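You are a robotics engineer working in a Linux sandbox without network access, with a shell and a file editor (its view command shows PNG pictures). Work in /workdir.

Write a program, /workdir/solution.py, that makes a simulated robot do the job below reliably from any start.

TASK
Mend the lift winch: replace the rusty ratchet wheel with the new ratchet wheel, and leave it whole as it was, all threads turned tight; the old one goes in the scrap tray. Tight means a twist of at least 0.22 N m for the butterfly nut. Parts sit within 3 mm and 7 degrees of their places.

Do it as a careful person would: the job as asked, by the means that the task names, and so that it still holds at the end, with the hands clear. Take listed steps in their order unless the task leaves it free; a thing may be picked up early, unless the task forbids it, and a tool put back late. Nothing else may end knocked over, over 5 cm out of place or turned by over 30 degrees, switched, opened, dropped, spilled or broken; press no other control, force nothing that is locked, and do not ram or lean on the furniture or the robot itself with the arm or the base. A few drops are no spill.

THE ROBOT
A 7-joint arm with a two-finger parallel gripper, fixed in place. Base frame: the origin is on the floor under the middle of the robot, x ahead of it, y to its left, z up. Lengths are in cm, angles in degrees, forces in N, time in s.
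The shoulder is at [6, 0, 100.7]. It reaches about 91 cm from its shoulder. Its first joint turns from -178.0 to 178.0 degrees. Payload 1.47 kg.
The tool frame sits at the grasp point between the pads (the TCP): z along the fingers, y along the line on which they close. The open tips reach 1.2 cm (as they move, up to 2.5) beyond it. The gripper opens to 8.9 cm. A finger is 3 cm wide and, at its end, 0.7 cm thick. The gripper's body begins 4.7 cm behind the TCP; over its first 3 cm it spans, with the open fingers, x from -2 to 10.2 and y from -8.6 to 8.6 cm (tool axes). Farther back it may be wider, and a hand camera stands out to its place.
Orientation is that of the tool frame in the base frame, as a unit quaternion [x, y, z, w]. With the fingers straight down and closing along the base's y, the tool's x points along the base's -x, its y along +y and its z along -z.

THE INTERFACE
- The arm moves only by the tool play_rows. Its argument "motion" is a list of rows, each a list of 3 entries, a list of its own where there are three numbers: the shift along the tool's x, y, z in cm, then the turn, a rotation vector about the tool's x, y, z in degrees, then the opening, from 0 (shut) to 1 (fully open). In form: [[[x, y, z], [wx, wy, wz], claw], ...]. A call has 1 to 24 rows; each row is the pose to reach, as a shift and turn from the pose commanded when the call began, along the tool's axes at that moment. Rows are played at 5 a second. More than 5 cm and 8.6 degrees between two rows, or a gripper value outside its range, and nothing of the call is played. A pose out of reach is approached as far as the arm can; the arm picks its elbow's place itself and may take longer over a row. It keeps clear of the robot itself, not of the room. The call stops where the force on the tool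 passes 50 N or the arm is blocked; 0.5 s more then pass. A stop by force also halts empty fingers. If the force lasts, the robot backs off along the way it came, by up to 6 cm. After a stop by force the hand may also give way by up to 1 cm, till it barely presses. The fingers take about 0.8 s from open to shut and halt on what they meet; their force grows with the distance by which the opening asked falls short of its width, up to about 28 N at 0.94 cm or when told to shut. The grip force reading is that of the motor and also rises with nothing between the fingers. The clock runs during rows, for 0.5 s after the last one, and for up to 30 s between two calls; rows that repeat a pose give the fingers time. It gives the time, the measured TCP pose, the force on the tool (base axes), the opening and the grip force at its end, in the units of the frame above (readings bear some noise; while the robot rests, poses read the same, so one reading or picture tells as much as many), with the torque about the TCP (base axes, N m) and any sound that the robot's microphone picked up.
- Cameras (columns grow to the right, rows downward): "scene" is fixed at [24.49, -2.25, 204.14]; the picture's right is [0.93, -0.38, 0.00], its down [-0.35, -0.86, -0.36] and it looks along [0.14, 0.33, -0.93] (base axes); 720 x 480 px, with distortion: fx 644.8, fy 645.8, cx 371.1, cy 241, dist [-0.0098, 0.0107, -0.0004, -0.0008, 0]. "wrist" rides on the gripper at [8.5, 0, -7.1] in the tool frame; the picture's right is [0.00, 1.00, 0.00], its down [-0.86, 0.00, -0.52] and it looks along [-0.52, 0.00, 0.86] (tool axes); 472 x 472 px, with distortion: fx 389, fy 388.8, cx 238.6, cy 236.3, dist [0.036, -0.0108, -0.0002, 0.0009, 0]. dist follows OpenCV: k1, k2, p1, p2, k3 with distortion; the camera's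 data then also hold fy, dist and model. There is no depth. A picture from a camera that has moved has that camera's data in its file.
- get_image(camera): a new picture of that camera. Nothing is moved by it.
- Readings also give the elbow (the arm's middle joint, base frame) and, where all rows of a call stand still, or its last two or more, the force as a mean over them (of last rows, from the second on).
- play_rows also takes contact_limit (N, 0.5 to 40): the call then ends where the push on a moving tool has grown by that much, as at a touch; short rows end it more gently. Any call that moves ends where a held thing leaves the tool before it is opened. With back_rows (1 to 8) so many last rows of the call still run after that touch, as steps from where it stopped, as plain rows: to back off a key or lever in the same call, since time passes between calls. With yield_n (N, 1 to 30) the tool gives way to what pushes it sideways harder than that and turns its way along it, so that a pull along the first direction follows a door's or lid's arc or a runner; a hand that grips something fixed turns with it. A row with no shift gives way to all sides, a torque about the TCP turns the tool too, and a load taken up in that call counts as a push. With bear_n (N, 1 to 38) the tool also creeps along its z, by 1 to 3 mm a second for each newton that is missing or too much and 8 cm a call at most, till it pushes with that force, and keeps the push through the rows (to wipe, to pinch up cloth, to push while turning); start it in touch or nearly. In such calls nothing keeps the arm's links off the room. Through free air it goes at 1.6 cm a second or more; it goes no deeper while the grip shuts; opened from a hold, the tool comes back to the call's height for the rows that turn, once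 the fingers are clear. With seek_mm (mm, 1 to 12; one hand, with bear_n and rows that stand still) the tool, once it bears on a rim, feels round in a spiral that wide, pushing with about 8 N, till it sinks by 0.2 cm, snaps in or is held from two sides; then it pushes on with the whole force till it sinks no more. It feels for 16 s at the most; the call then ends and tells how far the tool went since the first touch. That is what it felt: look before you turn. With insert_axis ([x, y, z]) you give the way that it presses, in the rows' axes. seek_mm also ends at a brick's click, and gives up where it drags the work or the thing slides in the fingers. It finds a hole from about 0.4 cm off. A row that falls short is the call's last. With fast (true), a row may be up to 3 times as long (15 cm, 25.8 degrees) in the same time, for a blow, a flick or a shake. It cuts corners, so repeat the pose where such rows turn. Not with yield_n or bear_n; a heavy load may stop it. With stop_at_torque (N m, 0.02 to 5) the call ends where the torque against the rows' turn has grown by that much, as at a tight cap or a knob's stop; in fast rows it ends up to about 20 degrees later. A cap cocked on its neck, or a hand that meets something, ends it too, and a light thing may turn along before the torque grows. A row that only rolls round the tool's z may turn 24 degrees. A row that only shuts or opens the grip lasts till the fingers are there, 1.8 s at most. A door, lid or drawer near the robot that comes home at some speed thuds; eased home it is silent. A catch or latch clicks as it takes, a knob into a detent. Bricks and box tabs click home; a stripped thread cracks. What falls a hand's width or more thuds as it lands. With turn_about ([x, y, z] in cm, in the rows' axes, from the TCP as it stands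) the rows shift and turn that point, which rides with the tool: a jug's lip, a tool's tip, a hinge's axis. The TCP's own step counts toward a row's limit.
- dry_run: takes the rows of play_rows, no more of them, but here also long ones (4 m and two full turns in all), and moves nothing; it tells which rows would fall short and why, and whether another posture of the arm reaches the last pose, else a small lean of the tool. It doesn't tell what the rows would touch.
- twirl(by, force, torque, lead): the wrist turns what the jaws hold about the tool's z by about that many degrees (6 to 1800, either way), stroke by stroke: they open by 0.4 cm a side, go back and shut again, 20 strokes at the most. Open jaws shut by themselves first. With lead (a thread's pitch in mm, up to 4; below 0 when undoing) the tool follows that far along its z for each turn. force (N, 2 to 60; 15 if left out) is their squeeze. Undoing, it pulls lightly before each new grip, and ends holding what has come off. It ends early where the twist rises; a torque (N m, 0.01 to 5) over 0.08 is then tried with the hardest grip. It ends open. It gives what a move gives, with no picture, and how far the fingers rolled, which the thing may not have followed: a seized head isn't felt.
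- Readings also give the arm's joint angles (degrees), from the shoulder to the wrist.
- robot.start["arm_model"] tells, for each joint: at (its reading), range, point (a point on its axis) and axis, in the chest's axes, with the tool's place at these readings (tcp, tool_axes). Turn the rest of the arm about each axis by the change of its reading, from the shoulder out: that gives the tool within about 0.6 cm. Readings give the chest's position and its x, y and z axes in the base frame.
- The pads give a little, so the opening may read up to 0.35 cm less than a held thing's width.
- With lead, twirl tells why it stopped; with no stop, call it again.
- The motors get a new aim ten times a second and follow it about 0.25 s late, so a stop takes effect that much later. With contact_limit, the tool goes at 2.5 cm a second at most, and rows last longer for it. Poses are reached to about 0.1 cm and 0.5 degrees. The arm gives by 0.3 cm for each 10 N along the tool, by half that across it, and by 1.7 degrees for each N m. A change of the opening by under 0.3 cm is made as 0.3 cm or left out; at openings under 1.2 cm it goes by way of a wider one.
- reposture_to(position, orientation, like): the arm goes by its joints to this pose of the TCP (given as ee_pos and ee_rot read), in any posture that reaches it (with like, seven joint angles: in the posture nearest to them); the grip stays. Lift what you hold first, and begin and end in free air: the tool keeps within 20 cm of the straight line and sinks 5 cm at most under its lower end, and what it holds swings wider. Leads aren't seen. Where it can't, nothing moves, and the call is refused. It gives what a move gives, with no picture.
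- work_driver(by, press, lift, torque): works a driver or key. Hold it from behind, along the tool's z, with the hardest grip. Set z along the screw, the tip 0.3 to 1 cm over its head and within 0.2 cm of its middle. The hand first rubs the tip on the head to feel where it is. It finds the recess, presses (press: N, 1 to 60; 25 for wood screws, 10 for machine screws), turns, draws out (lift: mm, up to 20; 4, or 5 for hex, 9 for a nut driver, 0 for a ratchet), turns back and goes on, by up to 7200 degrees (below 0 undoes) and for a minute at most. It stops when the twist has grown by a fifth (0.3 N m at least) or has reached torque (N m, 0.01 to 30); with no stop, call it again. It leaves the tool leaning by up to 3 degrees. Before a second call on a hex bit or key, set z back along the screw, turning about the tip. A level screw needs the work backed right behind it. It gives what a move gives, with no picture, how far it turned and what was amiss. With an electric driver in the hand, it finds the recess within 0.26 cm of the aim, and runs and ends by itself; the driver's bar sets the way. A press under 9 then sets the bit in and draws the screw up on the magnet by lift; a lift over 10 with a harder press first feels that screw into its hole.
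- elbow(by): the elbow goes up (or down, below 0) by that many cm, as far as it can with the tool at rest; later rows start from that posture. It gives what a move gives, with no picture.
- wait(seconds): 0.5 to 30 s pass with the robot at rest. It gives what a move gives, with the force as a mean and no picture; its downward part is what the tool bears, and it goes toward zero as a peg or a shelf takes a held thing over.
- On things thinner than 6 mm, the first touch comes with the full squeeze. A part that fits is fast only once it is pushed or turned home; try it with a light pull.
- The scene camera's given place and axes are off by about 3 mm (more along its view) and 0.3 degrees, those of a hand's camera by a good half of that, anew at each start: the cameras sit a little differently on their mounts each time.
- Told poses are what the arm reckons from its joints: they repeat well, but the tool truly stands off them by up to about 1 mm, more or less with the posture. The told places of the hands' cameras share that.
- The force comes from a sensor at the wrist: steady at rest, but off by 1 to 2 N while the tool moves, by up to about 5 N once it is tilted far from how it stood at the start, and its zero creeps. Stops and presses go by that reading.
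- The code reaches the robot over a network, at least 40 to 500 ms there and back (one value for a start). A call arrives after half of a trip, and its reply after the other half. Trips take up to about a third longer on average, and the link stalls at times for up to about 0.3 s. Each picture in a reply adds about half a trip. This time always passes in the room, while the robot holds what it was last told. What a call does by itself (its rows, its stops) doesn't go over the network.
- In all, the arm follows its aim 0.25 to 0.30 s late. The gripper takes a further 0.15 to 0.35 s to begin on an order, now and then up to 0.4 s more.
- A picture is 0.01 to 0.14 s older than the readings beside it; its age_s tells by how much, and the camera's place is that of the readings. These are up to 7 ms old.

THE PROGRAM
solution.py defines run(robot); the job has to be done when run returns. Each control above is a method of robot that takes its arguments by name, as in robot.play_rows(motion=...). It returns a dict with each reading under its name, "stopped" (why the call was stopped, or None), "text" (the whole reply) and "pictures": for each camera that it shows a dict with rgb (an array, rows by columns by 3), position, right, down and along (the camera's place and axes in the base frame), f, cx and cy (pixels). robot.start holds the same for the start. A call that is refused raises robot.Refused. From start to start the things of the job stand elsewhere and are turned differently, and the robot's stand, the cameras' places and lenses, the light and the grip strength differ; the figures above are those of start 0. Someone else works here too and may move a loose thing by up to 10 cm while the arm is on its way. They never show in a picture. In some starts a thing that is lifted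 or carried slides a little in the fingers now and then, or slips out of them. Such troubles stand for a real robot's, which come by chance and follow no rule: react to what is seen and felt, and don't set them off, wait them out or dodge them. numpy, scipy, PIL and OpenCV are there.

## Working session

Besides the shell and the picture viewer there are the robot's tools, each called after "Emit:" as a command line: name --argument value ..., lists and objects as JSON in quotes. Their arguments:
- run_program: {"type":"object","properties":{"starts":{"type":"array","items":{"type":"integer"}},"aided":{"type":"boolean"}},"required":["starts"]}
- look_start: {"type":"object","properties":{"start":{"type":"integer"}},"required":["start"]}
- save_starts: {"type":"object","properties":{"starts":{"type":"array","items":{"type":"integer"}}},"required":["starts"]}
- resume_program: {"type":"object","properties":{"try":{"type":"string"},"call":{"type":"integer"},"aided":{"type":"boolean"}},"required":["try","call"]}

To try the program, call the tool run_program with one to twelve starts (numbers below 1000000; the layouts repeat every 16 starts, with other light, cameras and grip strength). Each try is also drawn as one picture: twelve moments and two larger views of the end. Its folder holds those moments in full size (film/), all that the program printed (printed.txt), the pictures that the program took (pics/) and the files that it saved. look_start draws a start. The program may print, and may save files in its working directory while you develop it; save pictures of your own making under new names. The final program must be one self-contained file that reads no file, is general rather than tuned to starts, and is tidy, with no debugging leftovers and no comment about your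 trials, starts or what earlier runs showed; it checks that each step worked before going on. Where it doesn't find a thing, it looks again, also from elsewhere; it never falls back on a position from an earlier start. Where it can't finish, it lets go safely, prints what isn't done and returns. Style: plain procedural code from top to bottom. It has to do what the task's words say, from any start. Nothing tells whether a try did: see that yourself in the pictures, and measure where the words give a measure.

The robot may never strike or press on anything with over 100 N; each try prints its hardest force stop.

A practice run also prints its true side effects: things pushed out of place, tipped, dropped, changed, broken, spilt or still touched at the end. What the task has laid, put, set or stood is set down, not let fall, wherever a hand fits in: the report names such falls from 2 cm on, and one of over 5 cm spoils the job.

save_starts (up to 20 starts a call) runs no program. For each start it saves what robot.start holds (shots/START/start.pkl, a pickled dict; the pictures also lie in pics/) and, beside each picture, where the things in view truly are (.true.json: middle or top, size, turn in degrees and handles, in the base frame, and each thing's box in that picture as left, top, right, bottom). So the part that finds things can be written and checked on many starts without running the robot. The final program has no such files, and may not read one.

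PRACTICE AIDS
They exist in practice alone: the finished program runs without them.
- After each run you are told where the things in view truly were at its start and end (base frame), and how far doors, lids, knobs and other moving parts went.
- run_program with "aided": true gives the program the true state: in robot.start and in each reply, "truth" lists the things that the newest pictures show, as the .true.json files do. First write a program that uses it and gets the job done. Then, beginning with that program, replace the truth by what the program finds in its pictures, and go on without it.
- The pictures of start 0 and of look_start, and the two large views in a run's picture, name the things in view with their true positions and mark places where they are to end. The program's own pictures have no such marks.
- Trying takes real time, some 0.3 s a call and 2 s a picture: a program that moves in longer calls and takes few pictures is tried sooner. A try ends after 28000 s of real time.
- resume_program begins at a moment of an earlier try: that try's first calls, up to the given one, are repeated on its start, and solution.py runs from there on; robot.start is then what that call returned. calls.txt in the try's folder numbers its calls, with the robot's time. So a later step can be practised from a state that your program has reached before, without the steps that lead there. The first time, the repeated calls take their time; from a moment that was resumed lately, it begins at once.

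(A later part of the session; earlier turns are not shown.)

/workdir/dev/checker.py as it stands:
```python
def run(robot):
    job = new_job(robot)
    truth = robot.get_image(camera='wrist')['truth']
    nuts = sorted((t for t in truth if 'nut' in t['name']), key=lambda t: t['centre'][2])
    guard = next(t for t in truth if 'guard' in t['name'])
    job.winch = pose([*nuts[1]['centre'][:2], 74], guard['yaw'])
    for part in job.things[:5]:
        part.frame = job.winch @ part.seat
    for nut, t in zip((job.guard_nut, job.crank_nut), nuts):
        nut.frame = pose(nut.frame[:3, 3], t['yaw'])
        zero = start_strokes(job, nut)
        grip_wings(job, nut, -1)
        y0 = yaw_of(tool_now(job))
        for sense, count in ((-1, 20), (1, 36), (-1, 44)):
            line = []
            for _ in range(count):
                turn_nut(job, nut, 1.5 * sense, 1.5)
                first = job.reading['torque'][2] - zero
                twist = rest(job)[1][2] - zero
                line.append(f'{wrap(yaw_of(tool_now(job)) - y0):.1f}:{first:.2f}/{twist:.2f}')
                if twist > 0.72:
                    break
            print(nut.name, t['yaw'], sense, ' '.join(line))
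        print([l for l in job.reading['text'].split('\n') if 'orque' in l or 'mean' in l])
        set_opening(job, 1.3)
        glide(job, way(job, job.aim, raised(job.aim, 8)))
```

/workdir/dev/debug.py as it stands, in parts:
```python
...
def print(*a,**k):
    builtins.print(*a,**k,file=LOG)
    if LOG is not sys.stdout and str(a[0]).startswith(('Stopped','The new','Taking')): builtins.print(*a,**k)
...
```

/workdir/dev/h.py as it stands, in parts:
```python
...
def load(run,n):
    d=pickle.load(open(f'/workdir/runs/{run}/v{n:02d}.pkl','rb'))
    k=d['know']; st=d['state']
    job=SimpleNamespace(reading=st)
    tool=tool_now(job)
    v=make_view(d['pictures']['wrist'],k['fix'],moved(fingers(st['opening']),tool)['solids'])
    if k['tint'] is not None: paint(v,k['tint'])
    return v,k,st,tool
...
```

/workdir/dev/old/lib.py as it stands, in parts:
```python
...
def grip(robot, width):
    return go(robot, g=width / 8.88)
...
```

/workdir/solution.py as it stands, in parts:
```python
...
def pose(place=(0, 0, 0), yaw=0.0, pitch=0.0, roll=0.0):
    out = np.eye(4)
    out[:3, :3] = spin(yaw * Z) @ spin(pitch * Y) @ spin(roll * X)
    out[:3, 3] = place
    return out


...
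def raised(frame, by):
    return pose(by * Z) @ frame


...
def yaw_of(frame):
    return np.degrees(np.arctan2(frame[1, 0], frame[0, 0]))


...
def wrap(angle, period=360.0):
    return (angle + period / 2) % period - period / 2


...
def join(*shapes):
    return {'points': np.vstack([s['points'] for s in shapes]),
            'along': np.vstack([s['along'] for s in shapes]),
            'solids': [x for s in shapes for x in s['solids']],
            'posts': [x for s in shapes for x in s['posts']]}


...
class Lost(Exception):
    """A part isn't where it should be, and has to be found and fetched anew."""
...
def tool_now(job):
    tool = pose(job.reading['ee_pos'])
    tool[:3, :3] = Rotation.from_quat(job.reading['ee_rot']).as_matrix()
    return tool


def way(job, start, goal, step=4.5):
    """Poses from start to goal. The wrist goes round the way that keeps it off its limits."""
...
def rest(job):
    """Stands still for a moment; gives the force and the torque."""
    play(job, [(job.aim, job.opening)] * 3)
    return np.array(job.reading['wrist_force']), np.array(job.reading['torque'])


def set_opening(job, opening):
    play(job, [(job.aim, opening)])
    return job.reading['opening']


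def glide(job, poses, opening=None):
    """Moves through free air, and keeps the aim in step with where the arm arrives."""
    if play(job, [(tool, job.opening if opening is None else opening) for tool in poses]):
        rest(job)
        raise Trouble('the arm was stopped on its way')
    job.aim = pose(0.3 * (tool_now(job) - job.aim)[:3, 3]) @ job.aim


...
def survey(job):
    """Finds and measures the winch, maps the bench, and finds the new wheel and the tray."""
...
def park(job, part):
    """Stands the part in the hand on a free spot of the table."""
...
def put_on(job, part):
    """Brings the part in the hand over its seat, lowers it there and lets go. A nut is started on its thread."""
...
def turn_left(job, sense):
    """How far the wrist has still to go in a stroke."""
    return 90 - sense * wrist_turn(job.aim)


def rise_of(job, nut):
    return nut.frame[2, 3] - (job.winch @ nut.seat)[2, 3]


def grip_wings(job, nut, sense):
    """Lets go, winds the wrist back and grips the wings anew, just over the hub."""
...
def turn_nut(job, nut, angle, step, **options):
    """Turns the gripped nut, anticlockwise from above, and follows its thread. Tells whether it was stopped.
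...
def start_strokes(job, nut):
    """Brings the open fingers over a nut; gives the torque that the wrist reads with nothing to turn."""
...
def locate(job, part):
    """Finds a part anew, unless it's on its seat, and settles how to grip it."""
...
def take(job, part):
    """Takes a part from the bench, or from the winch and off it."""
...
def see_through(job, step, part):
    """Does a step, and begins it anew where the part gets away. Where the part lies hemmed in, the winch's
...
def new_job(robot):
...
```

Emit:
resume_program --try "025_start158" --call 328 --aided true

```text
start 158: the program ran to its end; ended at 1286 s after 341 calls; force stops 0; side effects: none; picture: runs/028_start158/film.png
truly, at the start (base frame, cm): new ratchet wheel middle [25.8, 49.7, 75.1], turned -19.0 degrees; ratchet guard middle [45.7, 39.2, 78.9], turned -45.0 degrees; winch crank middle [41.3, 43.6, 83.4], turned -45.0 degrees; butterfly nut middle [47.8, 37.0, 80.9], turned -45.0 degrees; butterfly nut middle [44.6, 40.3, 83.9], turned -45.0 degrees; rusty ratchet wheel middle [44.6, 40.3, 79.1], turned -45.0 degrees; scrap top [62.9, 24.7, 74.4], turned -45.0 degrees
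truly, at the end (base frame, cm): ratchet guard middle [45.7, 39.3, 78.9], turned -45.0 degrees; winch crank middle [41.4, 43.7, 83.4], turned -47.0 degrees; butterfly nut middle [47.8, 37.0, 80.9], turned 67.0 degrees; butterfly nut middle [44.6, 40.3, 83.9], turned -134.0 degrees; rusty ratchet wheel middle [63.0, 24.6, 75.5], turned -68.0 degrees; scrap top [62.9, 24.7, 74.4], turned -45.0 degrees; scrap tray middle [62.9, 24.7, 75.4], turned -45.0 degrees; leaflet middle [71.7, 57.5, 87.3], turned -44.0 degrees
 -17.0:-0.58/-0.43 -15.9:-0.67/-0.50 -14.5:-0.67/-0.55 -12.7:-0.64/-0.47 -11.2:-0.60/-0.46 -9.8:-0.53/-0.36 -8.2:-0.47/-0.31 -6.6:-0.51/-0.36 -4.9:-0.40/-0.35 -3.4:-0.43/-0.23 -1.8:-0.37/-0.33 -0.6:-0.40/-0.16 1.3:-0.37/-0.24 2.6:-0.25/-0.11 4.1:-0.35/-0.15 5.7:-0.32/-0.10 7.5:-0.21/-0.12 8.9:-0.24/-0.05 10.3:-0.15/-0.05 11.8:-0.12/-0.05 13.5:-0.19/-0.11 15.2:-0.12/-0.06 16.7:-0.11/-0.05 17.9:-0.10/-0.05 19.6:-0.11/-0.04 21.0:-0.06/-0.03 22.5:-0.07/-0.06 24.0:-0.06/-0.03 25.6:-0.05/-0.04 27.2:-0.02/-0.03 28.7:-0.03/-0.04 30.0:-0.04/-0.03 31.5:-0.04/-0.04
guard's nut 85.0 -1 30.3:0.05/0.04 29.0:0.05/0.05 27.5:0.06/0.05 25.8:0.08/0.04 24.4:0.09/0.05 23.0:0.08/0.06 21.6:0.09/0.06 20.0:0.12/0.07 18.7:0.11/0.08 17.1:0.12/0.07 15.4:0.20/0.04 14.0:0.18/0.13 12.7:0.19/0.09 11.1:0.23/0.11 9.3:0.21/0.17 8.1:0.26/0.18 6.5:0.28/0.22 5.2:0.29/0.20 3.6:0.28/0.22 2.0:0.38/0.22 0.6:0.46/0.28 -1.0:0.46/0.38 -2.2:0.54/0.32 -3.6:0.48/0.35 -5.1:0.55/0.36 -6.4:0.56/0.39 -8.0:0.62/0.39 -9.4:0.63/0.56 -10.8:0.67/0.50 -12.2:0.67/0.66 -13.8:0.73/0.65 -15.3:0.73/0.70 -16.7:0.72/0.69 -18.1:0.72/0.71 -19.5:0.74/0.71 -21.1:0.78/0.75
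['mean force: [0.45, -0.17, -0.21]', 'torque: [0.02, -0.04, 0.76]']
crank's nut -134.0 -1 -0.8:0.45/0.42 -2.0:0.72/0.69 -3.3:0.76/0.75
crank's nut -134.0 1 -2.2:0.66/0.67 -0.9:0.46/0.49 -0.3:0.09/0.11 0.8:-0.30/-0.29 2.4:-0.31/-0.29 3.7:-0.30/-0.30 5.3:-0.30/-0.30 6.8:-0.28/-0.29 8.1:-0.28/-0.28 9.9:-0.26/-0.25 11.4:-0.25/-0.24 13.0:-0.24/-0.20 14.5:-0.22/-0.20 16.0:-0.20/-0.19 17.4:-0.18/-0.17 19.0:-0.17/-0.15 20.7:-0.14/-0.13 21.9:-0.13/-0.11 23.7:-0.11/-0.10 25.1:-0.09/-0.08 26.7:-0.07/-0.06 28.4:-0.05/-0.04 29.8:-0.05/-0.04 31.4:-0.05/-0.04 32.8:-0.05/-0.04 34.4:-0.05/-0.03 35.8:-0.04/-0.04 37.4:-0.05/-0.04 38.7:-0.04/-0.03 40.4:-0.04/-0.03 41.6:-0.04/-0.04 43.3:-0.05/-0.04 44.8:-0.04/-0.03 46.1:-0.05/-0.04 47.8:-0.04/-0.04 49.4:-0.05/-0.04
crank's nut -134.0 -1 47.7:0.04/0.03 46.3:0.04/0.04 44.8:0.04/0.04 43.2:0.04/0.03 42.1:0.04/0.04 40.6:0.04/0.04 38.9:0.04/0.03 37.5:0.05/0.04 36.2:0.05/0.04 34.4:0.04/0.04 33.0:0.04/0.04 31.5:0.04/0.03 29.9:0.04/0.03 28.3:0.05/0.04 26.9:0.06/0.06 25.5:0.08/0.07 24.2:0.10/0.08 22.6:0.12/0.10 21.1:0.13/0.12 19.5:0.16/0.14 18.0:0.17/0.15 16.6:0.19/0.17 15.2:0.20/0.19 13.7:0.21/0.21 12.3:0.23/0.22 10.7:0.24/0.23 9.2:0.26/0.24 7.8:0.27/0.26 6.3:0.29/0.28 5.0:0.31/0.29 3.3:0.31/0.30 1.7:0.30/0.30 0.4:0.32/0.30 -0.8:0.52/0.49 -1.9:0.71/0.69 -3.2:0.77/0.76
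['mean force: [0.59, -0.08, 0.15]', 'torque: [-0.05, -0.01, 0.78]']
```

```bash
cd /workdir/dev && sed -i 's/for sense, count in ((-1, 20), (1, 36), (-1, 44)):/for sense, count in ((1, 30), (-1, 50)):/; s/if twist > 0.72:/if twist > 0.85:/' checker.py && cat old/final_run025.py checker.py > ../solution.py; head -22 ../runs/025_start158/calls.txt | tail -10
```

```text
13 30.4 s play_rows
14 30.9 s get_image
15 33.2 s play_rows
16 33.6 s get_image
17 37.0 s elbow
18 39.4 s play_rows
19 43.7 s play_rows
20 44.9 s play_rows
21 56.8 s play_rows
22 58.4 s play_rows
```

Emit:
resume_program --try "025_start158" --call 7 --aided true

```text
start 158: the program ran to its end; ended at 448 s after 307 calls; force stops 0; side effects: none; picture: runs/029_start158/film.png
truly, at the start (base frame, cm): new ratchet wheel middle [25.8, 49.7, 75.1], turned -19.0 degrees; ratchet guard middle [45.7, 39.2, 78.9], turned -45.0 degrees; winch crank middle [41.3, 43.6, 83.4], turned -45.0 degrees; butterfly nut middle [47.8, 37.0, 80.9], turned -45.0 degrees; butterfly nut middle [44.6, 40.3, 83.9], turned -45.0 degrees; rusty ratchet wheel middle [44.6, 40.3, 79.1], turned -45.0 degrees; scrap top [62.9, 24.7, 74.4], turned -45.0 degrees
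truly, at the end (base frame, cm): new ratchet wheel middle [25.8, 49.7, 75.1], turned -19.0 degrees; ratchet guard middle [45.7, 39.2, 78.9], turned -45.0 degrees; winch crank middle [41.4, 43.7, 83.4], turned -47.0 degrees; butterfly nut middle [47.8, 37.0, 80.9], turned -74.0 degrees; butterfly nut middle [44.6, 40.3, 83.9], turned -45.0 degrees; scrap top [62.9, 24.7, 74.4], turned -45.0 degrees; scrap tray middle [62.9, 24.7, 75.4], turned -45.0 degrees; leaflet middle [71.7, 57.5, 87.3], turned -44.0 degrees
guard's nut -45.0 1 1.5:-0.04/-0.04 3.1:-0.05/-0.04 4.6:-0.06/-0.04 6.0:-0.05/-0.04 7.4:-0.04/-0.03 8.9:-0.03/-0.03 10.6:-0.03/-0.02 12.0:-0.04/-0.02 13.5:-0.03/-0.03 15.2:-0.04/-0.04 16.6:-0.03/-0.02 18.0:-0.03/-0.04 19.5:-0.04/-0.03 20.9:-0.03/-0.02 22.4:-0.02/-0.01 24.1:-0.03/-0.01 25.6:-0.04/-0.03 27.0:-0.03/-0.02 28.7:-0.03/-0.03 29.9:-0.03/-0.02 31.4:-0.03/-0.03 33.1:-0.03/-0.03 34.5:-0.03/-0.03 36.0:-0.02/-0.01 37.4:-0.03/-0.03 38.9:-0.04/-0.03 40.5:-0.03/-0.02 42.0:-0.04/-0.04 43.7:-0.04/-0.01 45.1:0.00/-0.01
guard's nut -45.0 -1 43.6:0.03/0.02 42.1:0.02/0.03 40.6:0.03/0.03 39.2:0.04/0.03 37.5:0.02/0.03 36.2:0.03/0.02 34.7:0.03/0.02 33.3:0.03/0.03 31.7:0.03/0.03 30.0:0.03/0.03 28.5:0.04/0.02 27.3:0.03/0.03 25.6:0.04/0.03 24.2:0.04/0.03 22.4:0.03/0.03 21.3:0.03/0.03 19.9:0.04/0.03 18.2:0.04/0.03 16.7:0.02/0.03 15.0:0.03/0.02 13.8:0.03/0.02 12.0:0.04/0.03 10.5:0.04/0.03 8.9:0.04/0.02 7.5:0.04/0.02 6.1:0.04/0.03 4.7:0.05/0.03 3.0:0.05/0.04 1.6:0.05/0.03 0.3:0.07/0.04 -1.4:0.06/0.04 -2.7:0.08/0.04 -4.2:0.07/0.05 -5.8:0.12/0.05 -7.2:0.07/0.08 -8.5:0.11/0.07 -10.3:0.18/0.09 -11.7:0.19/0.05 -13.0:0.13/0.12 -14.7:0.25/0.14 -16.1:0.28/0.14 -17.6:0.22/0.18 -19.1:0.24/0.26 -20.5:0.30/0.16 -21.9:0.35/0.17 -23.6:0.43/0.27 -24.9:0.37/0.18 -26.6:0.49/0.28 -28.0:0.41/0.35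 -29.3:0.54/0.43
['mean force: [0.39, -0.62, 0.35]', 'torque: [-0.02, -0.04, 0.43]']
crank's nut -45.0 1 1.1:-0.28/-0.27 2.6:-0.31/-0.29 4.1:-0.30/-0.30 5.3:-0.30/-0.30 7.0:-0.31/-0.28 8.3:-0.29/-0.28 9.9:-0.27/-0.26 11.8:-0.24/-0.24 12.9:-0.23/-0.22 14.4:-0.23/-0.21 16.2:-0.18/-0.18 17.8:-0.17/-0.16 19.2:-0.17/-0.15 20.9:-0.14/-0.13 22.2:-0.12/-0.11 23.7:-0.12/-0.10 25.3:-0.09/-0.08 26.6:-0.07/-0.06 28.5:-0.05/-0.04 29.7:-0.04/-0.03 31.0:-0.03/-0.03 32.8:-0.03/-0.02 34.5:-0.03/-0.03 35.9:-0.04/-0.03 37.3:-0.03/-0.03 38.8:-0.03/-0.03 40.4:-0.03/-0.03 41.9:-0.04/-0.03 43.2:-0.04/-0.03 44.8:-0.04/-0.03
crank's nut -45.0 -1 43.8:0.04/0.04 42.1:0.05/0.04 40.5:0.05/0.05 39.3:0.05/0.04 37.4:0.05/0.04 36.2:0.05/0.04 34.7:0.06/0.05 33.1:0.06/0.05 31.6:0.05/0.05 30.2:0.05/0.04 28.7:0.06/0.04 27.2:0.08/0.06 25.6:0.09/0.08 24.3:0.10/0.09 22.8:0.12/0.11 21.2:0.16/0.13 20.0:0.16/0.14 18.1:0.18/0.17 16.9:0.19/0.17 15.4:0.20/0.19 13.9:0.22/0.21 12.4:0.24/0.23 10.7:0.27/0.20 9.4:0.27/0.26 8.1:0.29/0.28 6.6:0.30/0.29 5.0:0.31/0.31 3.3:0.32/0.31 2.1:0.32/0.30 0.7:0.32/0.31 -0.8:0.51/0.51 -1.9:0.71/0.70 -3.2:0.78/0.75 -4.6:0.85/0.82 -6.2:0.91/0.88
['mean force: [0.99, -0.35, 0.23]', 'torque: [0.03, 0.04, 0.88]']
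```

```bash
cd /workdir/dev && cat > checker.py <<'E'


def run(robot):
    job = new_job(robot)
    truth = robot.get_image(camera='wrist')['truth']
    nuts = sorted((t for t in truth if 'nut' in t['name']), key=lambda t: t['centre'][2])
    guard = next(t for t in truth if 'guard' in t['name'])
    job.winch = pose([*nuts[1]['centre'][:2], 74], guard['yaw'])
    for part in job.things[:5]:
        part.frame = job.winch @ part.seat
    for nut, t, count in zip((job.guard_nut, job.crank_nut), nuts, (46, 8)):
        nut.frame = pose(nut.frame[:3, 3], t['yaw'])
        zero = start_strokes(job, nut)
        grip_wings(job, nut, -1)
        print('grip', job.reading['grip_force'], job.reading['opening'])
        y0, line = yaw_of(tool_now(job)), []
        for _ in range(count):
            turn_nut(job, nut, -1.5, 1.5)
            first, text = job.reading['torque'][2] - zero, job.reading['text']
            twist = rest(job)[1][2] - zero
            line.append(f"{wrap(yaw_of(tool_now(job)) - y0):.1f}:{first:.2f}/{twist:.2f}/{job.reading['opening']:.2f}")
            line += [l for l in (text + '\n' + job.reading['text']).split('\n') if 'sound' in l or 'crack' in l]
            if twist > 0.95:
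                break
        print(nut.name, t['yaw'], ' '.join(line))
        set_opening(job, 1.3)
        glide(job, way(job, job.aim, raised(job.aim, 8)))
E
cat old/final_run025.py checker.py > ../solution.py; python3 - <<'E'
import glob,pickle,collections
out={}
for d in sorted(glob.glob('/workdir/runs/02[012]_start*'))+sorted(glob.glob('/workdir/runs/01[5-9]_start*')):
    g=[]
    for f in sorted(glob.glob(d+'/v*.pkl'))[6:30]:
        try: o=pickle.load(open(f,'rb'))
        except Exception as e: continue
        def find(o):
            if isinstance(o,dict):
                if 'grip_force' in o: return o['grip_force']
                o=list(o.values())
            if isinstance(o,(list,tuple)):
                for x in o:
                    if isinstance(x,(dict,tuple,list)):
                        r=find(x)
                        if r is not None: return r
        r=find(o)
        if r: g.append(r)
    if g: out[d.split('start')[1]]=max(g)
print(sorted((round(v,1),k) for k,v in out.items()))
E
```

```text
[(0.2, '76'), (25.9, '46'), (26.2, '109'), (27.1, '48'), (27.2, '102'), (27.2, '116'), (27.4, '38'), (27.4, '53'), (27.4, '67'), (27.5, '33'), (27.7, '115'), (27.8, '110'), (27.8, '72'), (27.9, '113'), (27.9, '117'), (27.9, '127'), (27.9, '34'), (27.9, '47'), (27.9, '52'), (28.0, '101'), (28.0, '111'), (28.0, '119'), (28.0, '121'), (28.0, '37'), (28.0, '59'), (28.0, '73'), (28.0, '74'), (28.0, '75'), (28.0, '80'), (28.1, '120'), (28.1, '123'), (28.1, '129'), (28.1, '36'), (28.1, '64'), (28.1, '66'), (28.1, '68'), (28.1, '99'), (28.2, '103'), (28.2, '122'), (28.2, '125'), (28.2, '126'), (28.2, '39'), (28.2, '51'), (28.2, '54'), (28.2, '55'), (28.2, '79'), (28.2, '86'), (28.2, '98'), (28.3, '106'), (28.3, '35'), (28.3, '40'), (28.3, '49'), (28.3, '56'), (28.3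, '57'), (28.3, '61'), (28.3, '63'), (28.3, '71'), (28.3, '78'), (28.3, '92'), (28.4, '105'), (28.4, '108'), (28.4, '114'), (28.4, '128'), (28.4, '42'), (28.4, '50'), (28.4, '62'), (28.4, '69'), (28.4, '70'), (28.4, '97'), (28.5, '104'), (28.5, '118'), (28.5, '124'), (28.5, '58'), (28.5, '60'), (28.5, '65'), (28.5, '77'), (28.5, '81'), (28.5, '96'), (28.6, '100'), (28.7, '44')]
```

Emit:
resume_program --try "025_start158" --call 7 --aided true

```text
start 158: the program ran to its end; ended at 200 s after 126 calls; force stops 0; side effects: none; picture: runs/030_start158/film.png
truly, at the start (base frame, cm): new ratchet wheel middle [25.8, 49.7, 75.1], turned -19.0 degrees; ratchet guard middle [45.7, 39.2, 78.9], turned -45.0 degrees; winch crank middle [41.3, 43.6, 83.4], turned -45.0 degrees; butterfly nut middle [47.8, 37.0, 80.9], turned -45.0 degrees; butterfly nut middle [44.6, 40.3, 83.9], turned -45.0 degrees; rusty ratchet wheel middle [44.6, 40.3, 79.1], turned -45.0 degrees; scrap top [62.9, 24.7, 74.4], turned -45.0 degrees
truly, at the end (base frame, cm): new ratchet wheel middle [25.8, 49.7, 75.1], turned -19.0 degrees; ratchet guard middle [45.7, 39.2, 78.9], turned -45.0 degrees; winch crank middle [41.3, 43.6, 83.4], turned -45.0 degrees; butterfly nut middle [47.8, 37.0, 80.9], turned -104.0 degrees; butterfly nut middle [44.6, 40.3, 83.9], turned -45.0 degrees; scrap top [62.9, 24.7, 74.4], turned -45.0 degrees; scrap tray middle [62.9, 24.7, 75.4], turned -45.0 degrees; leaflet middle [71.7, 57.5, 87.3], turned -44.0 degrees
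grip 26.2 0.4
guard's nut -45.0 -1.3:0.05/0.05/0.40 -2.8:0.07/0.04/0.40 -4.4:0.08/0.06/0.40 -5.7:0.08/0.05/0.40 -7.4:0.14/0.07/0.40 -8.8:0.13/0.07/0.40 -10.3:0.11/0.09/0.40 -11.7:0.13/0.13/0.40 -13.1:0.17/0.11/0.40 -14.8:0.17/0.15/0.40 -16.2:0.19/0.13/0.40 -17.6:0.30/0.15/0.40 -19.0:0.33/0.20/0.40 -20.5:0.23/0.12/0.40 -22.1:0.38/0.15/0.40 -23.5:0.37/0.18/0.40 -25.1:0.37/0.28/0.45 -26.6:0.34/0.22/0.45 -28.0:0.44/0.39/0.45 -29.5:0.51/0.38/0.45 -31.0:0.53/0.38/0.45 -32.5:0.58/0.47/0.45 -33.6:0.57/0.40/0.45 -35.2:0.62/0.56/0.45 -36.4:0.64/0.43/0.45 -37.9:0.68/0.62/0.45 -39.4:0.68/0.63/0.48 -40.8:0.67/0.68/0.48 -42.1:0.69/0.66/0.48 -43.6:0.73/0.72/0.51 -45.3:0.75/0.71/0.51 -46.8:0.76/0.70/0.56 -48.1:0.79/0.73/0.56 -49.8:0.81/0.73/0.61 -51.0:0.78/0.78/0.61 -52.4:0.83/0.78/0.64 -53.9:0.88/0.79/0.64 -55.7:0.89/0.83/0.67 -57.3:0.90/0.81/0.67 -58.7:0.91/0.88/0.72 -60.1:0.91/0.88/0.77 -61.7:0.85/0.86/0.77 -63.0:0.85/0.84/0.80 -64.8:0.85/0.86/0.83 -65.9:0.93/0.88/0.83 -67.7:0.90/0.87/0.88
grip 25.4 0.4
crank's nut -45.0 -0.7:0.53/0.53/0.45 -1.7:0.72/0.69/0.48 -3.0:0.76/0.75/0.56 -4.4:0.84/0.78/0.64 -5.7:0.90/0.88/0.72 -7.4:0.92/0.89/0.80 -8.8:0.93/0.92/0.88 -10.3:0.94/0.92/0.96
```

```bash
cd /workdir/dev && cat > checker.py <<'E'


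def run(robot):
    job = new_job(robot)
    survey(job)
    for part in (job.crank_nut, job.crank, job.guard_nut, job.guard):
        see_through(job, remove, part)
    nut = job.guard_nut
    locate(job, nut)
    take(job, nut)
    put_on(job, nut)
    zero, total = start_strokes(job, nut), 0
    for stroke in range(22):
        if rise_of(job, nut) < 0.15:
            nut.seat = raised(nut.seat, -0.3)
        grip_wings(job, nut, -1)
        z0 = nut.frame[2, 3]
        stopped = turn_nut(job, nut, -turn_left(job, -1), 12, stop_at_torque=0.1)
        print(stroke, 'foot', round(nut.frame[2, 3] - job.winch[2, 3], 3), stopped, round(job.reading['torque'][2] - zero, 2), job.reading['wrist_force'], round(yaw_of(job.aim)))
        if stopped:
            line = []
            for _ in range(30):
                turn_nut(job, nut, -1.5, 1.5)
                first = job.reading['torque'][2] - zero
                twist = rest(job)[1][2] - zero
                line.append(f"{yaw_of(tool_now(job)):.1f}:{first:.2f}/{twist:.2f}")
                if twist > 0.5:
                    break
            print(' '.join(line))
            if twist > 0.5:
                break
    set_opening(job, 1.3)
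    glide(job, way(job, job.aim, raised(job.aim, 8)))
E
cat old/final_run025.py checker.py > ../solution.py
```

```text
(no output)
```

Emit:
resume_program --try "025_start158" --call 7 --aided true

```text
start 158: the program crashed; ended at 399 s after 138 calls; force stops 0; side effects: none; picture: runs/031_start158/film.png
truly, at the start (base frame, cm): new ratchet wheel middle [25.8, 49.7, 75.1], turned -19.0 degrees; ratchet guard middle [45.7, 39.2, 78.9], turned -45.0 degrees; winch crank middle [41.3, 43.6, 83.4], turned -45.0 degrees; butterfly nut middle [47.8, 37.0, 80.9], turned -45.0 degrees; butterfly nut middle [44.6, 40.3, 83.9], turned -45.0 degrees; rusty ratchet wheel middle [44.6, 40.3, 79.1], turned -45.0 degrees; scrap top [62.9, 24.7, 74.4], turned -45.0 degrees
truly, at the end (base frame, cm): new ratchet wheel middle [25.8, 49.7, 75.1], turned -19.0 degrees; ratchet guard middle [60.8, 41.7, 74.9], turned -45.0 degrees; winch crank middle [47.2, 53.2, 76.5], turned -45.0 degrees; butterfly nut middle [32.1, 47.3, 74.8], turned 161.0 degrees; butterfly nut middle [31.5, 59.1, 75.0], turned -44.0 degrees; rusty ratchet wheel middle [44.6, 40.3, 79.1], turned -45.0 degrees; scrap top [62.9, 24.7, 74.4], turned -45.0 degrees; leaflet middle [71.7, 57.5, 87.3], turned -44.0 degrees; scrap tray middle [62.9, 24.7, 75.4], turned -45.0 degrees
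Traceback (most recent call last):
  File "solution.py", line 1787, in run
    put_on(job, nut)
    ~~~~~~^^^^^^^^^^
  File "solution.py", line 1509, in put_on
    travel(job, back_door(job, over @ inv(part.held)))
    ~~~~~~^^^^^^^^^^^^^^^^^^^^^^^^^^^^^^^^^^^^^^^^^^^^
  File "solution.py", line 825, in travel
    glide(job, way(job, job.aim, start, 0.8 * step))
    ~~~~~^^^^^^^^^^^^^^^^^^^^^^^^^^^^^^^^^^^^^^^^^^^
  File "solution.py", line 735, in glide
    if play(job, [(tool, job.opening if opening is None else opening) for tool in poses]):
       ~~~~^^^^^^^^^^^^^^^^^^^^^^^^^^^^^^^^^^^^^^^^^^^^^^^^^^^^^^^^^^^^^^^^^^^^^^^^^^^^^^
  File "solution.py", line 697, in play
    raise Lost(f'the {let_go(job).name} slipped out of the fingers')
<run_path>.Lost: the guard's nut slipped out of the fingers
```

```bash
cd /workdir/dev && python3 - <<'E'
s=open('checker.py').read()
s=s.replace('''    locate(job, nut)
    take(job, nut)
    put_on(job, nut)
''','''    def start_on(job, part):
        locate(job, part)
        take(job, part)
        if not part.grip.plain:
            park(job, part)
            raise Lost('stood up')
        put_on(job, part)
    see_through(job, start_on, nut)
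''')
open('checker.py','w').write(s)
E
cat old/final_run025.py checker.py > ../solution.py
```

```text
(no output)
```

Emit:
resume_program --try "025_start158" --call 7 --aided true

```text
start 158: the program ran to its end; ended at 572 s after 205 calls; force stops 0; side effects: none; picture: runs/032_start158/film.png
truly, at the start (base frame, cm): new ratchet wheel middle [25.8, 49.7, 75.1], turned -19.0 degrees; ratchet guard middle [45.7, 39.2, 78.9], turned -45.0 degrees; winch crank middle [41.3, 43.6, 83.4], turned -45.0 degrees; butterfly nut middle [47.8, 37.0, 80.9], turned -45.0 degrees; butterfly nut middle [44.6, 40.3, 83.9], turned -45.0 degrees; rusty ratchet wheel middle [44.6, 40.3, 79.1], turned -45.0 degrees; scrap top [62.9, 24.7, 74.4], turned -45.0 degrees
truly, at the end (base frame, cm): new ratchet wheel middle [25.8, 49.7, 75.1], turned -19.0 degrees; ratchet guard middle [23.0, 61.3, 74.9], turned -45.0 degrees; winch crank middle [36.5, 57.6, 76.5], turned -45.0 degrees; butterfly nut middle [47.8, 37.0, 80.9], turned 110.0 degrees; rusty ratchet wheel middle [44.6, 40.3, 79.1], turned -45.0 degrees; scrap top [62.9, 24.7, 74.4], turned -45.0 degrees; scrap tray middle [62.9, 24.7, 75.4], turned -45.0 degrees; leaflet middle [71.7, 57.5, 87.3], turned -44.0 degrees
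0 foot 6.591 False -0.01 [1.4, 0.6, 0.0] -48
1 foot 6.528 False 0.01 [0.5, -0.1, 0.0] -48
2 foot 6.466 False -0.01 [0.5, 0.2, 0.1] -48
3 foot 6.403 False 0.04 [3.5, 0.6, -0.1] -48
4 foot 6.341 False 0.0 [0.1, 0.1, 0.0] -48
5 foot 6.278 False 0.04 [2.3, 2.6, 0.2] -48
6 foot 6.216 False 0.02 [2.3, 2.3, -0.2] -49
7 foot 6.153 False 0.04 [2.3, 2.8, -0.2] -49
8 foot 6.091 False 0.04 [3.6, 2.3, 0.0] -48
9 foot 6.028 False 0.04 [2.4, 3.0, -0.3] -48
10 foot 5.966 True 0.06 [0.2, 0.7, 0.0] -49
-49.6:0.13/0.11 -51.1:0.15/0.14 -52.5:0.15/0.14 -54.3:0.16/0.16 -55.4:0.19/0.19 -56.9:0.21/0.20 -58.4:0.22/0.22 -59.7:0.25/0.23 -61.3:0.27/0.25 -63.0:0.27/0.27 -64.3:0.29/0.28 -65.8:0.28/0.28 -67.3:0.30/0.27 -68.9:0.30/0.28 -70.4:0.30/0.29 -71.2:0.65/0.60
```

```bash
cd /workdir/runs && ls -d 0*_start{14,30,46,62,78,110,126,142} 2>/dev/null; for d in 020_start96 020_start97; do echo == $d; awk '/===== install guard.s nut/,/===== install crank /' $d/log.txt | grep -E '^(wings|takes|feel|seated)' | cut -c1-130;  awk '/===== install crank.s nut/,0' $d/log.txt | grep -E '^(wings|takes|feel|seated)' | cut -c1-130; done
```

```text
014_start30
016_start46
017_start62
019_start78
021_start110
022_start126
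024_start142
== 020_start96
feel guard's nut 0 [0. 0. 0.] -0.03 err [ 0.05 -0.08] t=426.4 p=[40.79,36.93,84.25] yaw=117.1 F=[-1.2,-2.4,0.8] T=[-0.05,-0.01,0.0
takes True 0.04 t=431.1 p=[40.61,37.11,84.21] yaw=-22.8 F=[-2.6,-0.3,0.3] T=[0.02,0.03,0.01] op=0.4 j=[40,16,7,118,-2,46,72] 
wings guard's nut 0.76 [40.72 37.05] t=438.2 p=[40.75,37.04,84.34] yaw=156.9 F=[-0.3,-0.2,0.0] T=[-0.03,0.01,-0.03] op=0.4 j=[18,1
wings guard's nut 0.69 [40.72 37.05] t=445.5 p=[40.71,37.03,84.29] yaw=136.8 F=[-0.4,-0.6,-0.3] T=[0.01,0.01,0.01] op=0.4 j=[24,18
wings guard's nut 0.63 [40.71 37.05] t=452.4 p=[40.76,37.0,84.26] yaw=136.9 F=[-0.2,-0.2,-0.3] T=[-0.01,-0.03,0.02] op=0.4 j=[26,1
wings guard's nut 0.57 [40.72 37.04] t=459.5 p=[40.74,37.02,84.14] yaw=136.9 F=[0.3,0.8,0.1] T=[0.01,-0.07,-0.01] op=0.4 j=[28,17,
wings guard's nut 0.5 [40.72 37.04] t=466.7 p=[40.78,36.99,84.11] yaw=136.9 F=[0.1,0.3,-0.2] T=[0.0,-0.02,0.04] op=0.4 j=[30,17,18
wings guard's nut 0.44 [40.72 37.04] t=473.7 p=[40.72,37.04,84.12] yaw=136.9 F=[0.4,0.6,-0.3] T=[0.01,-0.03,0.02] op=0.4 j=[31,17,
wings guard's nut 0.38 [40.72 37.04] t=480.6 p=[40.73,37.02,84.01] yaw=136.8 F=[0.6,0.7,-0.3] T=[-0.04,0.01,0.01] op=0.4 j=[34,17,
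wings guard's nut 0.32 [40.72 37.04] t=487.7 p=[40.79,37.0,83.97] yaw=136.9 F=[0.0,0.2,-0.1] T=[-0.08,-0.02,0.03] op=0.4 j=[37,17,
wings guard's nut 0.25 [40.72 37.05] t=494.6 p=[40.78,36.99,83.87] yaw=136.9 F=[-0.3,-0.1,-0.3] T=[-0.01,-0.08,-0.03] op=0.4 j=[40
wings guard's nut 0.19 [40.72 37.05] t=501.5 p=[40.77,36.98,83.82] yaw=136.8 F=[-0.8,-0.3,-0.3] T=[-0.05,-0.04,-0.01] op=0.4 j=[41
wings guard's nut 0.13 [40.72 37.05] t=508.5 p=[40.74,37.02,83.76] yaw=136.9 F=[-0.5,0.0,-0.2] T=[-0.06,-0.05,0.01] op=0.4 j=[42,1
wings guard's nut 0.07 [40.72 37.04] t=518.0 p=[40.73,37.03,83.71] yaw=137.0 F=[-0.3,-0.1,-0.4] T=[-0.06,-0.03,0.01] op=0.4 j=[45,
seated guard's nut [ 0.02 -0.01  0.2 ] ypr [ 0.8 -0.1  0. ] 0.82 
feel crank's nut 0 [0. 0. 0.] 0.04 err [0.04 0.01] t=603.3 p=[37.52,40.31,87.46] yaw=122.5 F=[-0.3,0.0,-0.3] T=[-0.03,-0.02,0.0] o
takes False 0.9 t=608.6 p=[37.48,40.31,88.26] yaw=-17.4 F=[0.0,0.0,-0.4] T=[-0.01,-0.01,0.0] op=0.4 j=[56,13,-4,115,1,52,68] 
feel crank's nut 1 [ 0.07 -0.07  0.  ] 0.24 err [0.05 0.05] t=616.0 p=[37.6,40.28,87.51] yaw=122.2 F=[-0.2,0.0,-0.4] T=[-0.02,-0.0
feel crank's nut 2 [0.07 0.07 0.  ] 0.27 err [0.04 0.01] t=619.7 p=[37.59,40.38,87.5] yaw=122.2 F=[-0.5,-0.2,0.0] T=[-0.03,-0.01,0
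feel crank's nut 3 [-0.07  0.07  0.  ] 0.04 err [0.11 0.04] t=623.5 p=[37.51,40.41,87.52] yaw=122.2 F=[-0.3,0.1,0.6] T=[-0.09,0.0,
takes True 0.07 t=628.3 p=[37.49,40.3,87.25] yaw=-18.1 F=[0.0,-1.6,-1.0] T=[0.0,-0.05,-0.02] op=0.4 j=[56,14,-4,116,1,50,69] 
wings crank's nut 0.76 [37.47 40.3 ] t=635.7 p=[37.54,40.29,87.29] yaw=162.4 F=[-0.5,-0.8,-0.2] T=[-0.05,-0.03,-0.03] op=0.4 j=[36
wings crank's nut 0.69 [37.47 40.31] t=642.6 p=[37.5,40.27,87.26] yaw=142.3 F=[-0.5,0.1,-0.3] T=[-0.06,-0.05,-0.01] op=0.4 j=[41,1
wings crank's nut 0.63 [37.47 40.3 ] t=649.6 p=[37.49,40.29,87.18] yaw=142.5 F=[-0.7,-0.4,0.1] T=[-0.06,-0.01,0.01] op=0.4 j=[44,1
wings crank's nut 0.57 [37.47 40.3 ] t=656.5 p=[37.52,40.28,87.07] yaw=142.4 F=[-1.2,-1.3,0.1] T=[-0.1,0.0,-0.01] op=0.4 j=[46,14,
wings crank's nut 0.5 [37.48 40.3 ] t=663.7 p=[37.49,40.27,87.09] yaw=142.4 F=[-0.6,-0.6,-0.3] T=[-0.08,0.02,0.0] op=0.4 j=[48,14,
wings crank's nut 0.44 [37.47 40.3 ] t=670.7 p=[37.46,40.3,87.03] yaw=142.4 F=[0.1,0.6,0.0] T=[-0.02,-0.04,-0.02] op=0.4 j=[49,14,
wings crank's nut 0.38 [37.47 40.3 ] t=678.1 p=[37.49,40.28,86.89] yaw=142.3 F=[-0.1,0.2,-0.1] T=[-0.03,-0.04,-0.04] op=0.4 j=[50,
wings crank's nut 0.32 [37.47 40.3 ] t=686.0 p=[37.47,40.28,86.95] yaw=142.6 F=[0.0,0.6,-0.2] T=[-0.07,-0.02,0.02] op=0.4 j=[53,14
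wings crank's nut 0.25 [37.46 40.3 ] t=693.8 p=[37.45,40.31,86.86] yaw=142.4 F=[-0.2,0.0,0.0] T=[-0.03,-0.03,0.03] op=0.4 j=[53,14
wings crank's nut 0.19 [37.47 40.31] t=700.7 p=[37.53,40.27,86.75] yaw=142.1 F=[-0.5,0.3,0.1] T=[-0.1,-0.06,-0.02] op=0.4 j=[56,14
wings crank's nut 0.13 [37.47 40.31] t=707.5 p=[37.45,40.32,86.67] yaw=142.4 F=[-1.9,-1.4,-0.1] T=[-0.12,-0.01,0.0] op=0.4 j=[57,1
wings crank's nut 0.07 [37.47 40.3 ] t=719.1 p=[37.42,40.32,86.71] yaw=142.4 F=[-1.2,-1.2,-0.2] T=[-0.06,-0.02,-0.01] op=0.4 j=[60
seated crank's nut [-0.01 -0.01  0.12] ypr [2.  0.  0.4] 0.86 
== 020_start97
feel guard's nut 0 [0. 0. 0.] -0.03 err [ 0.02 -0.06] t=463.8 p=[51.37,33.4,84.32] yaw=106.7 F=[0.3,0.7,0.0] T=[-0.12,0.04,-0.02] 
takes True 0.02 t=468.8 p=[51.27,33.57,84.26] yaw=-33.8 F=[-2.8,1.9,-0.9] T=[-0.05,0.08,0.0] op=0.39 j=[56,28,-23,103,13,52,62] 
wings guard's nut 0.76 [51.33 33.51] t=476.1 p=[51.34,33.53,84.44] yaw=146.6 F=[0.2,0.5,-0.6] T=[-0.04,0.02,0.0] op=0.39 j=[30,26,
wings guard's nut 0.69 [51.34 33.5 ] t=485.1 p=[51.37,33.47,84.49] yaw=126.3 F=[-0.8,-0.5,1.8] T=[-0.08,0.03,-0.04] op=0.39 j=[34,
wings guard's nut 0.63 [51.34 33.5 ] t=492.4 p=[51.33,33.53,84.23] yaw=126.5 F=[-0.4,-0.2,-0.3] T=[-0.06,0.11,-0.02] op=0.39 j=[35
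wings guard's nut 0.57 [51.35 33.49] t=501.3 p=[51.35,33.46,84.38] yaw=126.3 F=[-0.6,-0.1,1.5] T=[-0.06,0.04,-0.01] op=0.39 j=[38,
wings guard's nut 0.5 [51.34 33.49] t=508.5 p=[51.38,33.48,84.19] yaw=126.3 F=[0.5,0.8,-0.5] T=[-0.04,0.01,-0.02] op=0.39 j=[38,26
wings guard's nut 0.44 [51.35 33.49] t=516.4 p=[51.36,33.47,84.21] yaw=126.7 F=[0.1,0.4,-0.3] T=[-0.01,0.02,0.0] op=0.39 j=[40,26,
wings guard's nut 0.38 [51.35 33.49] t=524.4 p=[51.38,33.48,84.19] yaw=126.7 F=[-1.1,-0.9,2.2] T=[0.01,-0.04,-0.01] op=0.39 j=[41,
wings guard's nut 0.32 [51.36 33.5 ] t=531.6 p=[51.33,33.51,83.94] yaw=126.4 F=[0.3,0.3,-0.2] T=[0.0,0.05,-0.02] op=0.39 j=[42,26,
wings guard's nut 0.25 [51.35 33.5 ] t=540.3 p=[51.34,33.52,84.06] yaw=126.6 F=[-0.7,-0.2,1.7] T=[-0.07,0.05,0.0] op=0.39 j=[43,26
wings guard's nut 0.19 [51.35 33.49] t=548.1 p=[51.37,33.45,83.84] yaw=126.3 F=[0.0,0.6,0.0] T=[-0.06,-0.02,-0.04] op=0.39 j=[44,2
wings guard's nut 0.13 [51.35 33.48] t=556.8 p=[51.35,33.5,83.95] yaw=126.6 F=[-1.2,0.1,2.3] T=[-0.08,-0.01,0.0] op=0.39 j=[46,27,
wings guard's nut 0.07 [51.34 33.48] t=566.8 p=[51.33,33.49,83.76] yaw=126.5 F=[-0.3,0.9,-0.3] T=[-0.07,-0.03,0.0] op=0.39 j=[46,2
seated guard's nut [ 0.01 -0.06 -0.08] ypr [1.3 0.1 0.7] 0.9 
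feel crank's nut 0 [0. 0. 0.] -0.03 err [ 0.02 -0.04] t=664.3 p=[48.1,36.74,87.24] yaw=111.8 F=[-1.5,-2.1,0.9] T=[0.0,0.09,-0.02] 
takes True 0.03 t=669.7 p=[48.07,36.77,87.19] yaw=-28.4 F=[-0.8,-0.3,-1.6] T=[-0.12,0.05,-0.01] op=0.39 j=[66,25,-28,104,14,55,60]
wings crank's nut 0.76 [48.09 36.74] t=677.5 p=[48.13,36.75,87.27] yaw=151.8 F=[-0.6,-1.0,0.0] T=[-0.06,0.07,-0.02] op=0.39 j=[41,
wings crank's nut 0.69 [48.09 36.75] t=686.5 p=[48.1,36.75,87.39] yaw=131.7 F=[-1.1,-0.8,1.8] T=[0.0,-0.02,0.01] op=0.39 j=[45,22,
wings crank's nut 0.63 [48.1  36.75] t=694.5 p=[48.15,36.69,87.18] yaw=131.6 F=[-1.2,-0.6,-0.6] T=[-0.08,0.0,-0.03] op=0.39 j=[46,
wings crank's nut 0.57 [48.1  36.74] t=701.6 p=[48.1,36.73,87.13] yaw=131.6 F=[-1.5,-0.6,-0.3] T=[-0.07,-0.02,-0.02] op=0.39 j=[46
wings crank's nut 0.5 [48.1  36.74] t=709.7 p=[48.1,36.75,87.17] yaw=131.6 F=[-1.6,0.1,0.3] T=[-0.08,0.02,-0.04] op=0.39 j=[46,22,
wings crank's nut 0.44 [48.1  36.74] t=717.6 p=[48.13,36.7,87.07] yaw=131.6 F=[0.1,0.3,-0.1] T=[0.0,0.0,-0.03] op=0.39 j=[49,23,-9
wings crank's nut 0.38 [48.1  36.74] t=724.9 p=[48.1,36.76,86.94] yaw=131.3 F=[0.9,1.1,-0.1] T=[0.0,-0.05,0.01] op=0.39 j=[50,23,-
wings crank's nut 0.32 [48.1  36.74] t=733.8 p=[48.1,36.76,86.94] yaw=131.8 F=[0.4,1.1,-0.2] T=[-0.09,-0.02,-0.02] op=0.39 j=[50,2
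wings crank's nut 0.25 [48.1  36.75] t=741.2 p=[48.08,36.78,86.83] yaw=131.5 F=[-0.3,0.4,-0.2] T=[-0.03,-0.01,-0.04] op=0.39 j=[52
wings crank's nut 0.19 [48.1  36.75] t=750.1 p=[48.12,36.74,86.88] yaw=131.5 F=[-2.7,-2.4,2.0] T=[-0.08,0.03,-0.03] op=0.39 j=[53,
wings crank's nut 0.13 [48.11 36.75] t=757.7 p=[48.09,36.75,86.68] yaw=131.5 F=[-2.0,-1.7,0.4] T=[-0.02,0.06,-0.02] op=0.39 j=[52,
seated crank's nut [-0.    0.08  0.1 ] ypr [ 1.2 -0.1 -0. ] 0.9 
```

```bash
cd /workdir/dev && cat > checker.py <<'E'


def run(robot):
    job = new_job(robot)
    truth = robot.get_image(camera='wrist')['truth']
    nuts = sorted((t for t in truth if 'nut' in t['name']), key=lambda t: t['centre'][2])
    guard = next(t for t in truth if 'guard' in t['name'])
    job.winch = pose([*nuts[1]['centre'][:2], 74], guard['yaw'])
    for part in job.things[:5]:
        part.frame = job.winch @ part.seat
    nut, t = job.guard_nut, nuts[0]
    for count in (20, 14, 14, 14):
        nut.frame = pose(nut.frame[:3, 3], t['yaw'])
        zero = start_strokes(job, nut)
        grip_wings(job, nut, -1)
        y0, line = yaw_of(tool_now(job)), []
        for _ in range(count):
            turn_nut(job, nut, -3, 1.5)
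            first, text = job.reading['torque'][2] - zero, job.reading['text']
            twist = rest(job)[1][2] - zero
            line.append(f"{wrap(yaw_of(tool_now(job)) - y0):.1f}:{first:.2f}/{twist:.2f}/{job.reading['opening']:.2f}")
            line += [l for l in (text + '\n' + job.reading['text']).split('\n') if 'sound' in l or 'crack' in l]
            if job.reading['opening'] > 1.5:
                break
        print(nut.name, t['yaw'], ' '.join(line))
        set_opening(job, 2.2)
        glide(job, way(job, job.aim, raised(job.aim, 8)))
        truth = robot.get_image(camera='wrist')['truth']
        t = min((t for t in truth if 'nut' in t['name']), key=lambda t: t['centre'][2])
        print([(t['name'], t['centre'], t['yaw'], t['tilt'], t['foot_top_z']) for t in truth if 'guard' in t['name'] or 'nut' in t['name']])
E
cat old/final_run025.py checker.py > ../solution.py
```

```text
(no output)
```

Emit:
resume_program --try "025_start158" --call 7 --aided true

```text
start 158: the program ran to its end; ended at 235 s after 142 calls; force stops 0; side effects: none; picture: runs/033_start158/film.png
truly, at the start (base frame, cm): new ratchet wheel middle [25.8, 49.7, 75.1], turned -19.0 degrees; ratchet guard middle [45.7, 39.2, 78.9], turned -45.0 degrees; winch crank middle [41.3, 43.6, 83.4], turned -45.0 degrees; butterfly nut middle [47.8, 37.0, 80.9], turned -45.0 degrees; butterfly nut middle [44.6, 40.3, 83.9], turned -45.0 degrees; rusty ratchet wheel middle [44.6, 40.3, 79.1], turned -45.0 degrees; scrap top [62.9, 24.7, 74.4], turned -45.0 degrees
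truly, at the end (base frame, cm): new ratchet wheel middle [25.8, 49.7, 75.1], turned -19.0 degrees; ratchet guard middle [45.7, 39.2, 78.9], turned -45.0 degrees; winch crank middle [41.3, 43.6, 83.4], turned -45.0 degrees; butterfly nut middle [47.8, 37.0, 80.9], turned -122.0 degrees; butterfly nut middle [44.6, 40.3, 83.9], turned -45.0 degrees; scrap top [62.9, 24.7, 74.4], turned -45.0 degrees; scrap tray middle [62.9, 24.7, 75.4], turned -45.0 degrees; leaflet middle [71.7, 57.5, 87.3], turned -44.0 degrees
guard's nut -45.0 -2.9:0.06/0.04/0.40 -5.9:0.10/0.07/0.40 -8.8:0.12/0.03/0.40 -11.5:0.14/0.09/0.40 -14.7:0.21/0.08/0.40 -17.6:0.30/0.20/0.40 -20.5:0.30/0.19/0.40 -23.5:0.42/0.16/0.40 -26.4:0.47/0.23/0.45 -29.2:0.43/0.42/0.45 -32.1:0.55/0.48/0.45 -34.9:0.54/0.41/0.45 -37.7:0.66/0.67/0.48 -40.5:0.70/0.69/0.51 -43.6:0.79/0.72/0.56 -46.7:0.77/0.80/0.64 -49.3:0.91/0.82/0.67 -52.3:0.83/0.85/0.77 -55.5:0.89/0.86/0.83 -58.2:0.85/0.86/0.91
[('ratchet guard', [45.7, 39.2, 78.9], -45.0, 0, [78.0, 79.9]), ('butterfly nut', [47.8, 37.0, 80.9], -94.0, 0, [79.9, 82.0]), ('butterfly nut', [44.6, 40.3, 83.9], -45.0, 0, [82.8, 84.9])]
guard's nut -94.0 -2.0:0.72/0.66/0.48 -4.8:0.74/0.77/0.56 -7.5:0.86/0.80/0.67 -11.0:0.86/0.84/0.77 -13.8:0.94/0.85/0.88 -16.6:0.89/0.88/0.96 -19.6:0.89/0.88/1.09 -22.4:0.98/0.83/1.15 -25.6:0.94/0.91/1.28 -28.4:1.06/0.88/1.36 -31.5:1.06/0.87/1.47 -34.7:1.19/0.91/1.60
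[('ratchet guard', [45.7, 39.2, 78.9], -45.0, 0, [78.0, 79.9]), ('butterfly nut', [47.8, 37.0, 80.9], -107.0, 0, [79.9, 82.0]), ('butterfly nut', [44.6, 40.3, 83.9], -45.0, 0, [82.8, 84.9])]
guard's nut -107.0 -1.9:0.67/0.69/0.48 -4.7:0.77/0.76/0.61 -7.5:0.85/0.84/0.67 -10.4:0.85/0.85/0.80 -13.7:0.88/0.82/0.91 -16.6:0.95/0.85/1.04 -19.6:0.94/0.92/1.15 -22.5:0.99/0.87/1.28 -25.4:0.97/0.94/1.41 -28.5:1.08/0.94/1.52
[('ratchet guard', [45.7, 39.2, 78.9], -45.0, 0, [78.0, 79.9]), ('butterfly nut', [47.8, 37.0, 80.9], -115.0, 0, [79.9, 82.0]), ('butterfly nut', [44.6, 40.3, 83.9], -45.0, 0, [82.8, 84.9])]
guard's nut -115.0 -1.7:0.69/0.66/0.48 -4.5:0.77/0.75/0.61 -7.5:0.88/0.82/0.72 -10.3:0.86/0.86/0.83 -13.3:0.91/0.85/0.96 -16.4:0.98/0.88/1.09 -19.1:0.93/0.88/1.20 -22.2:0.99/0.91/1.31 -25.2:1.04/0.91/1.44 -28.2:1.11/0.99/1.60
[('ratchet guard', [45.7, 39.2, 78.9], -45.0, 0, [78.0, 79.9]), ('butterfly nut', [47.8, 37.0, 80.9], -122.0, 0, [79.9, 82.0]), ('butterfly nut', [44.6, 40.3, 83.9], -45.0, 0, [82.8, 84.9])]
```

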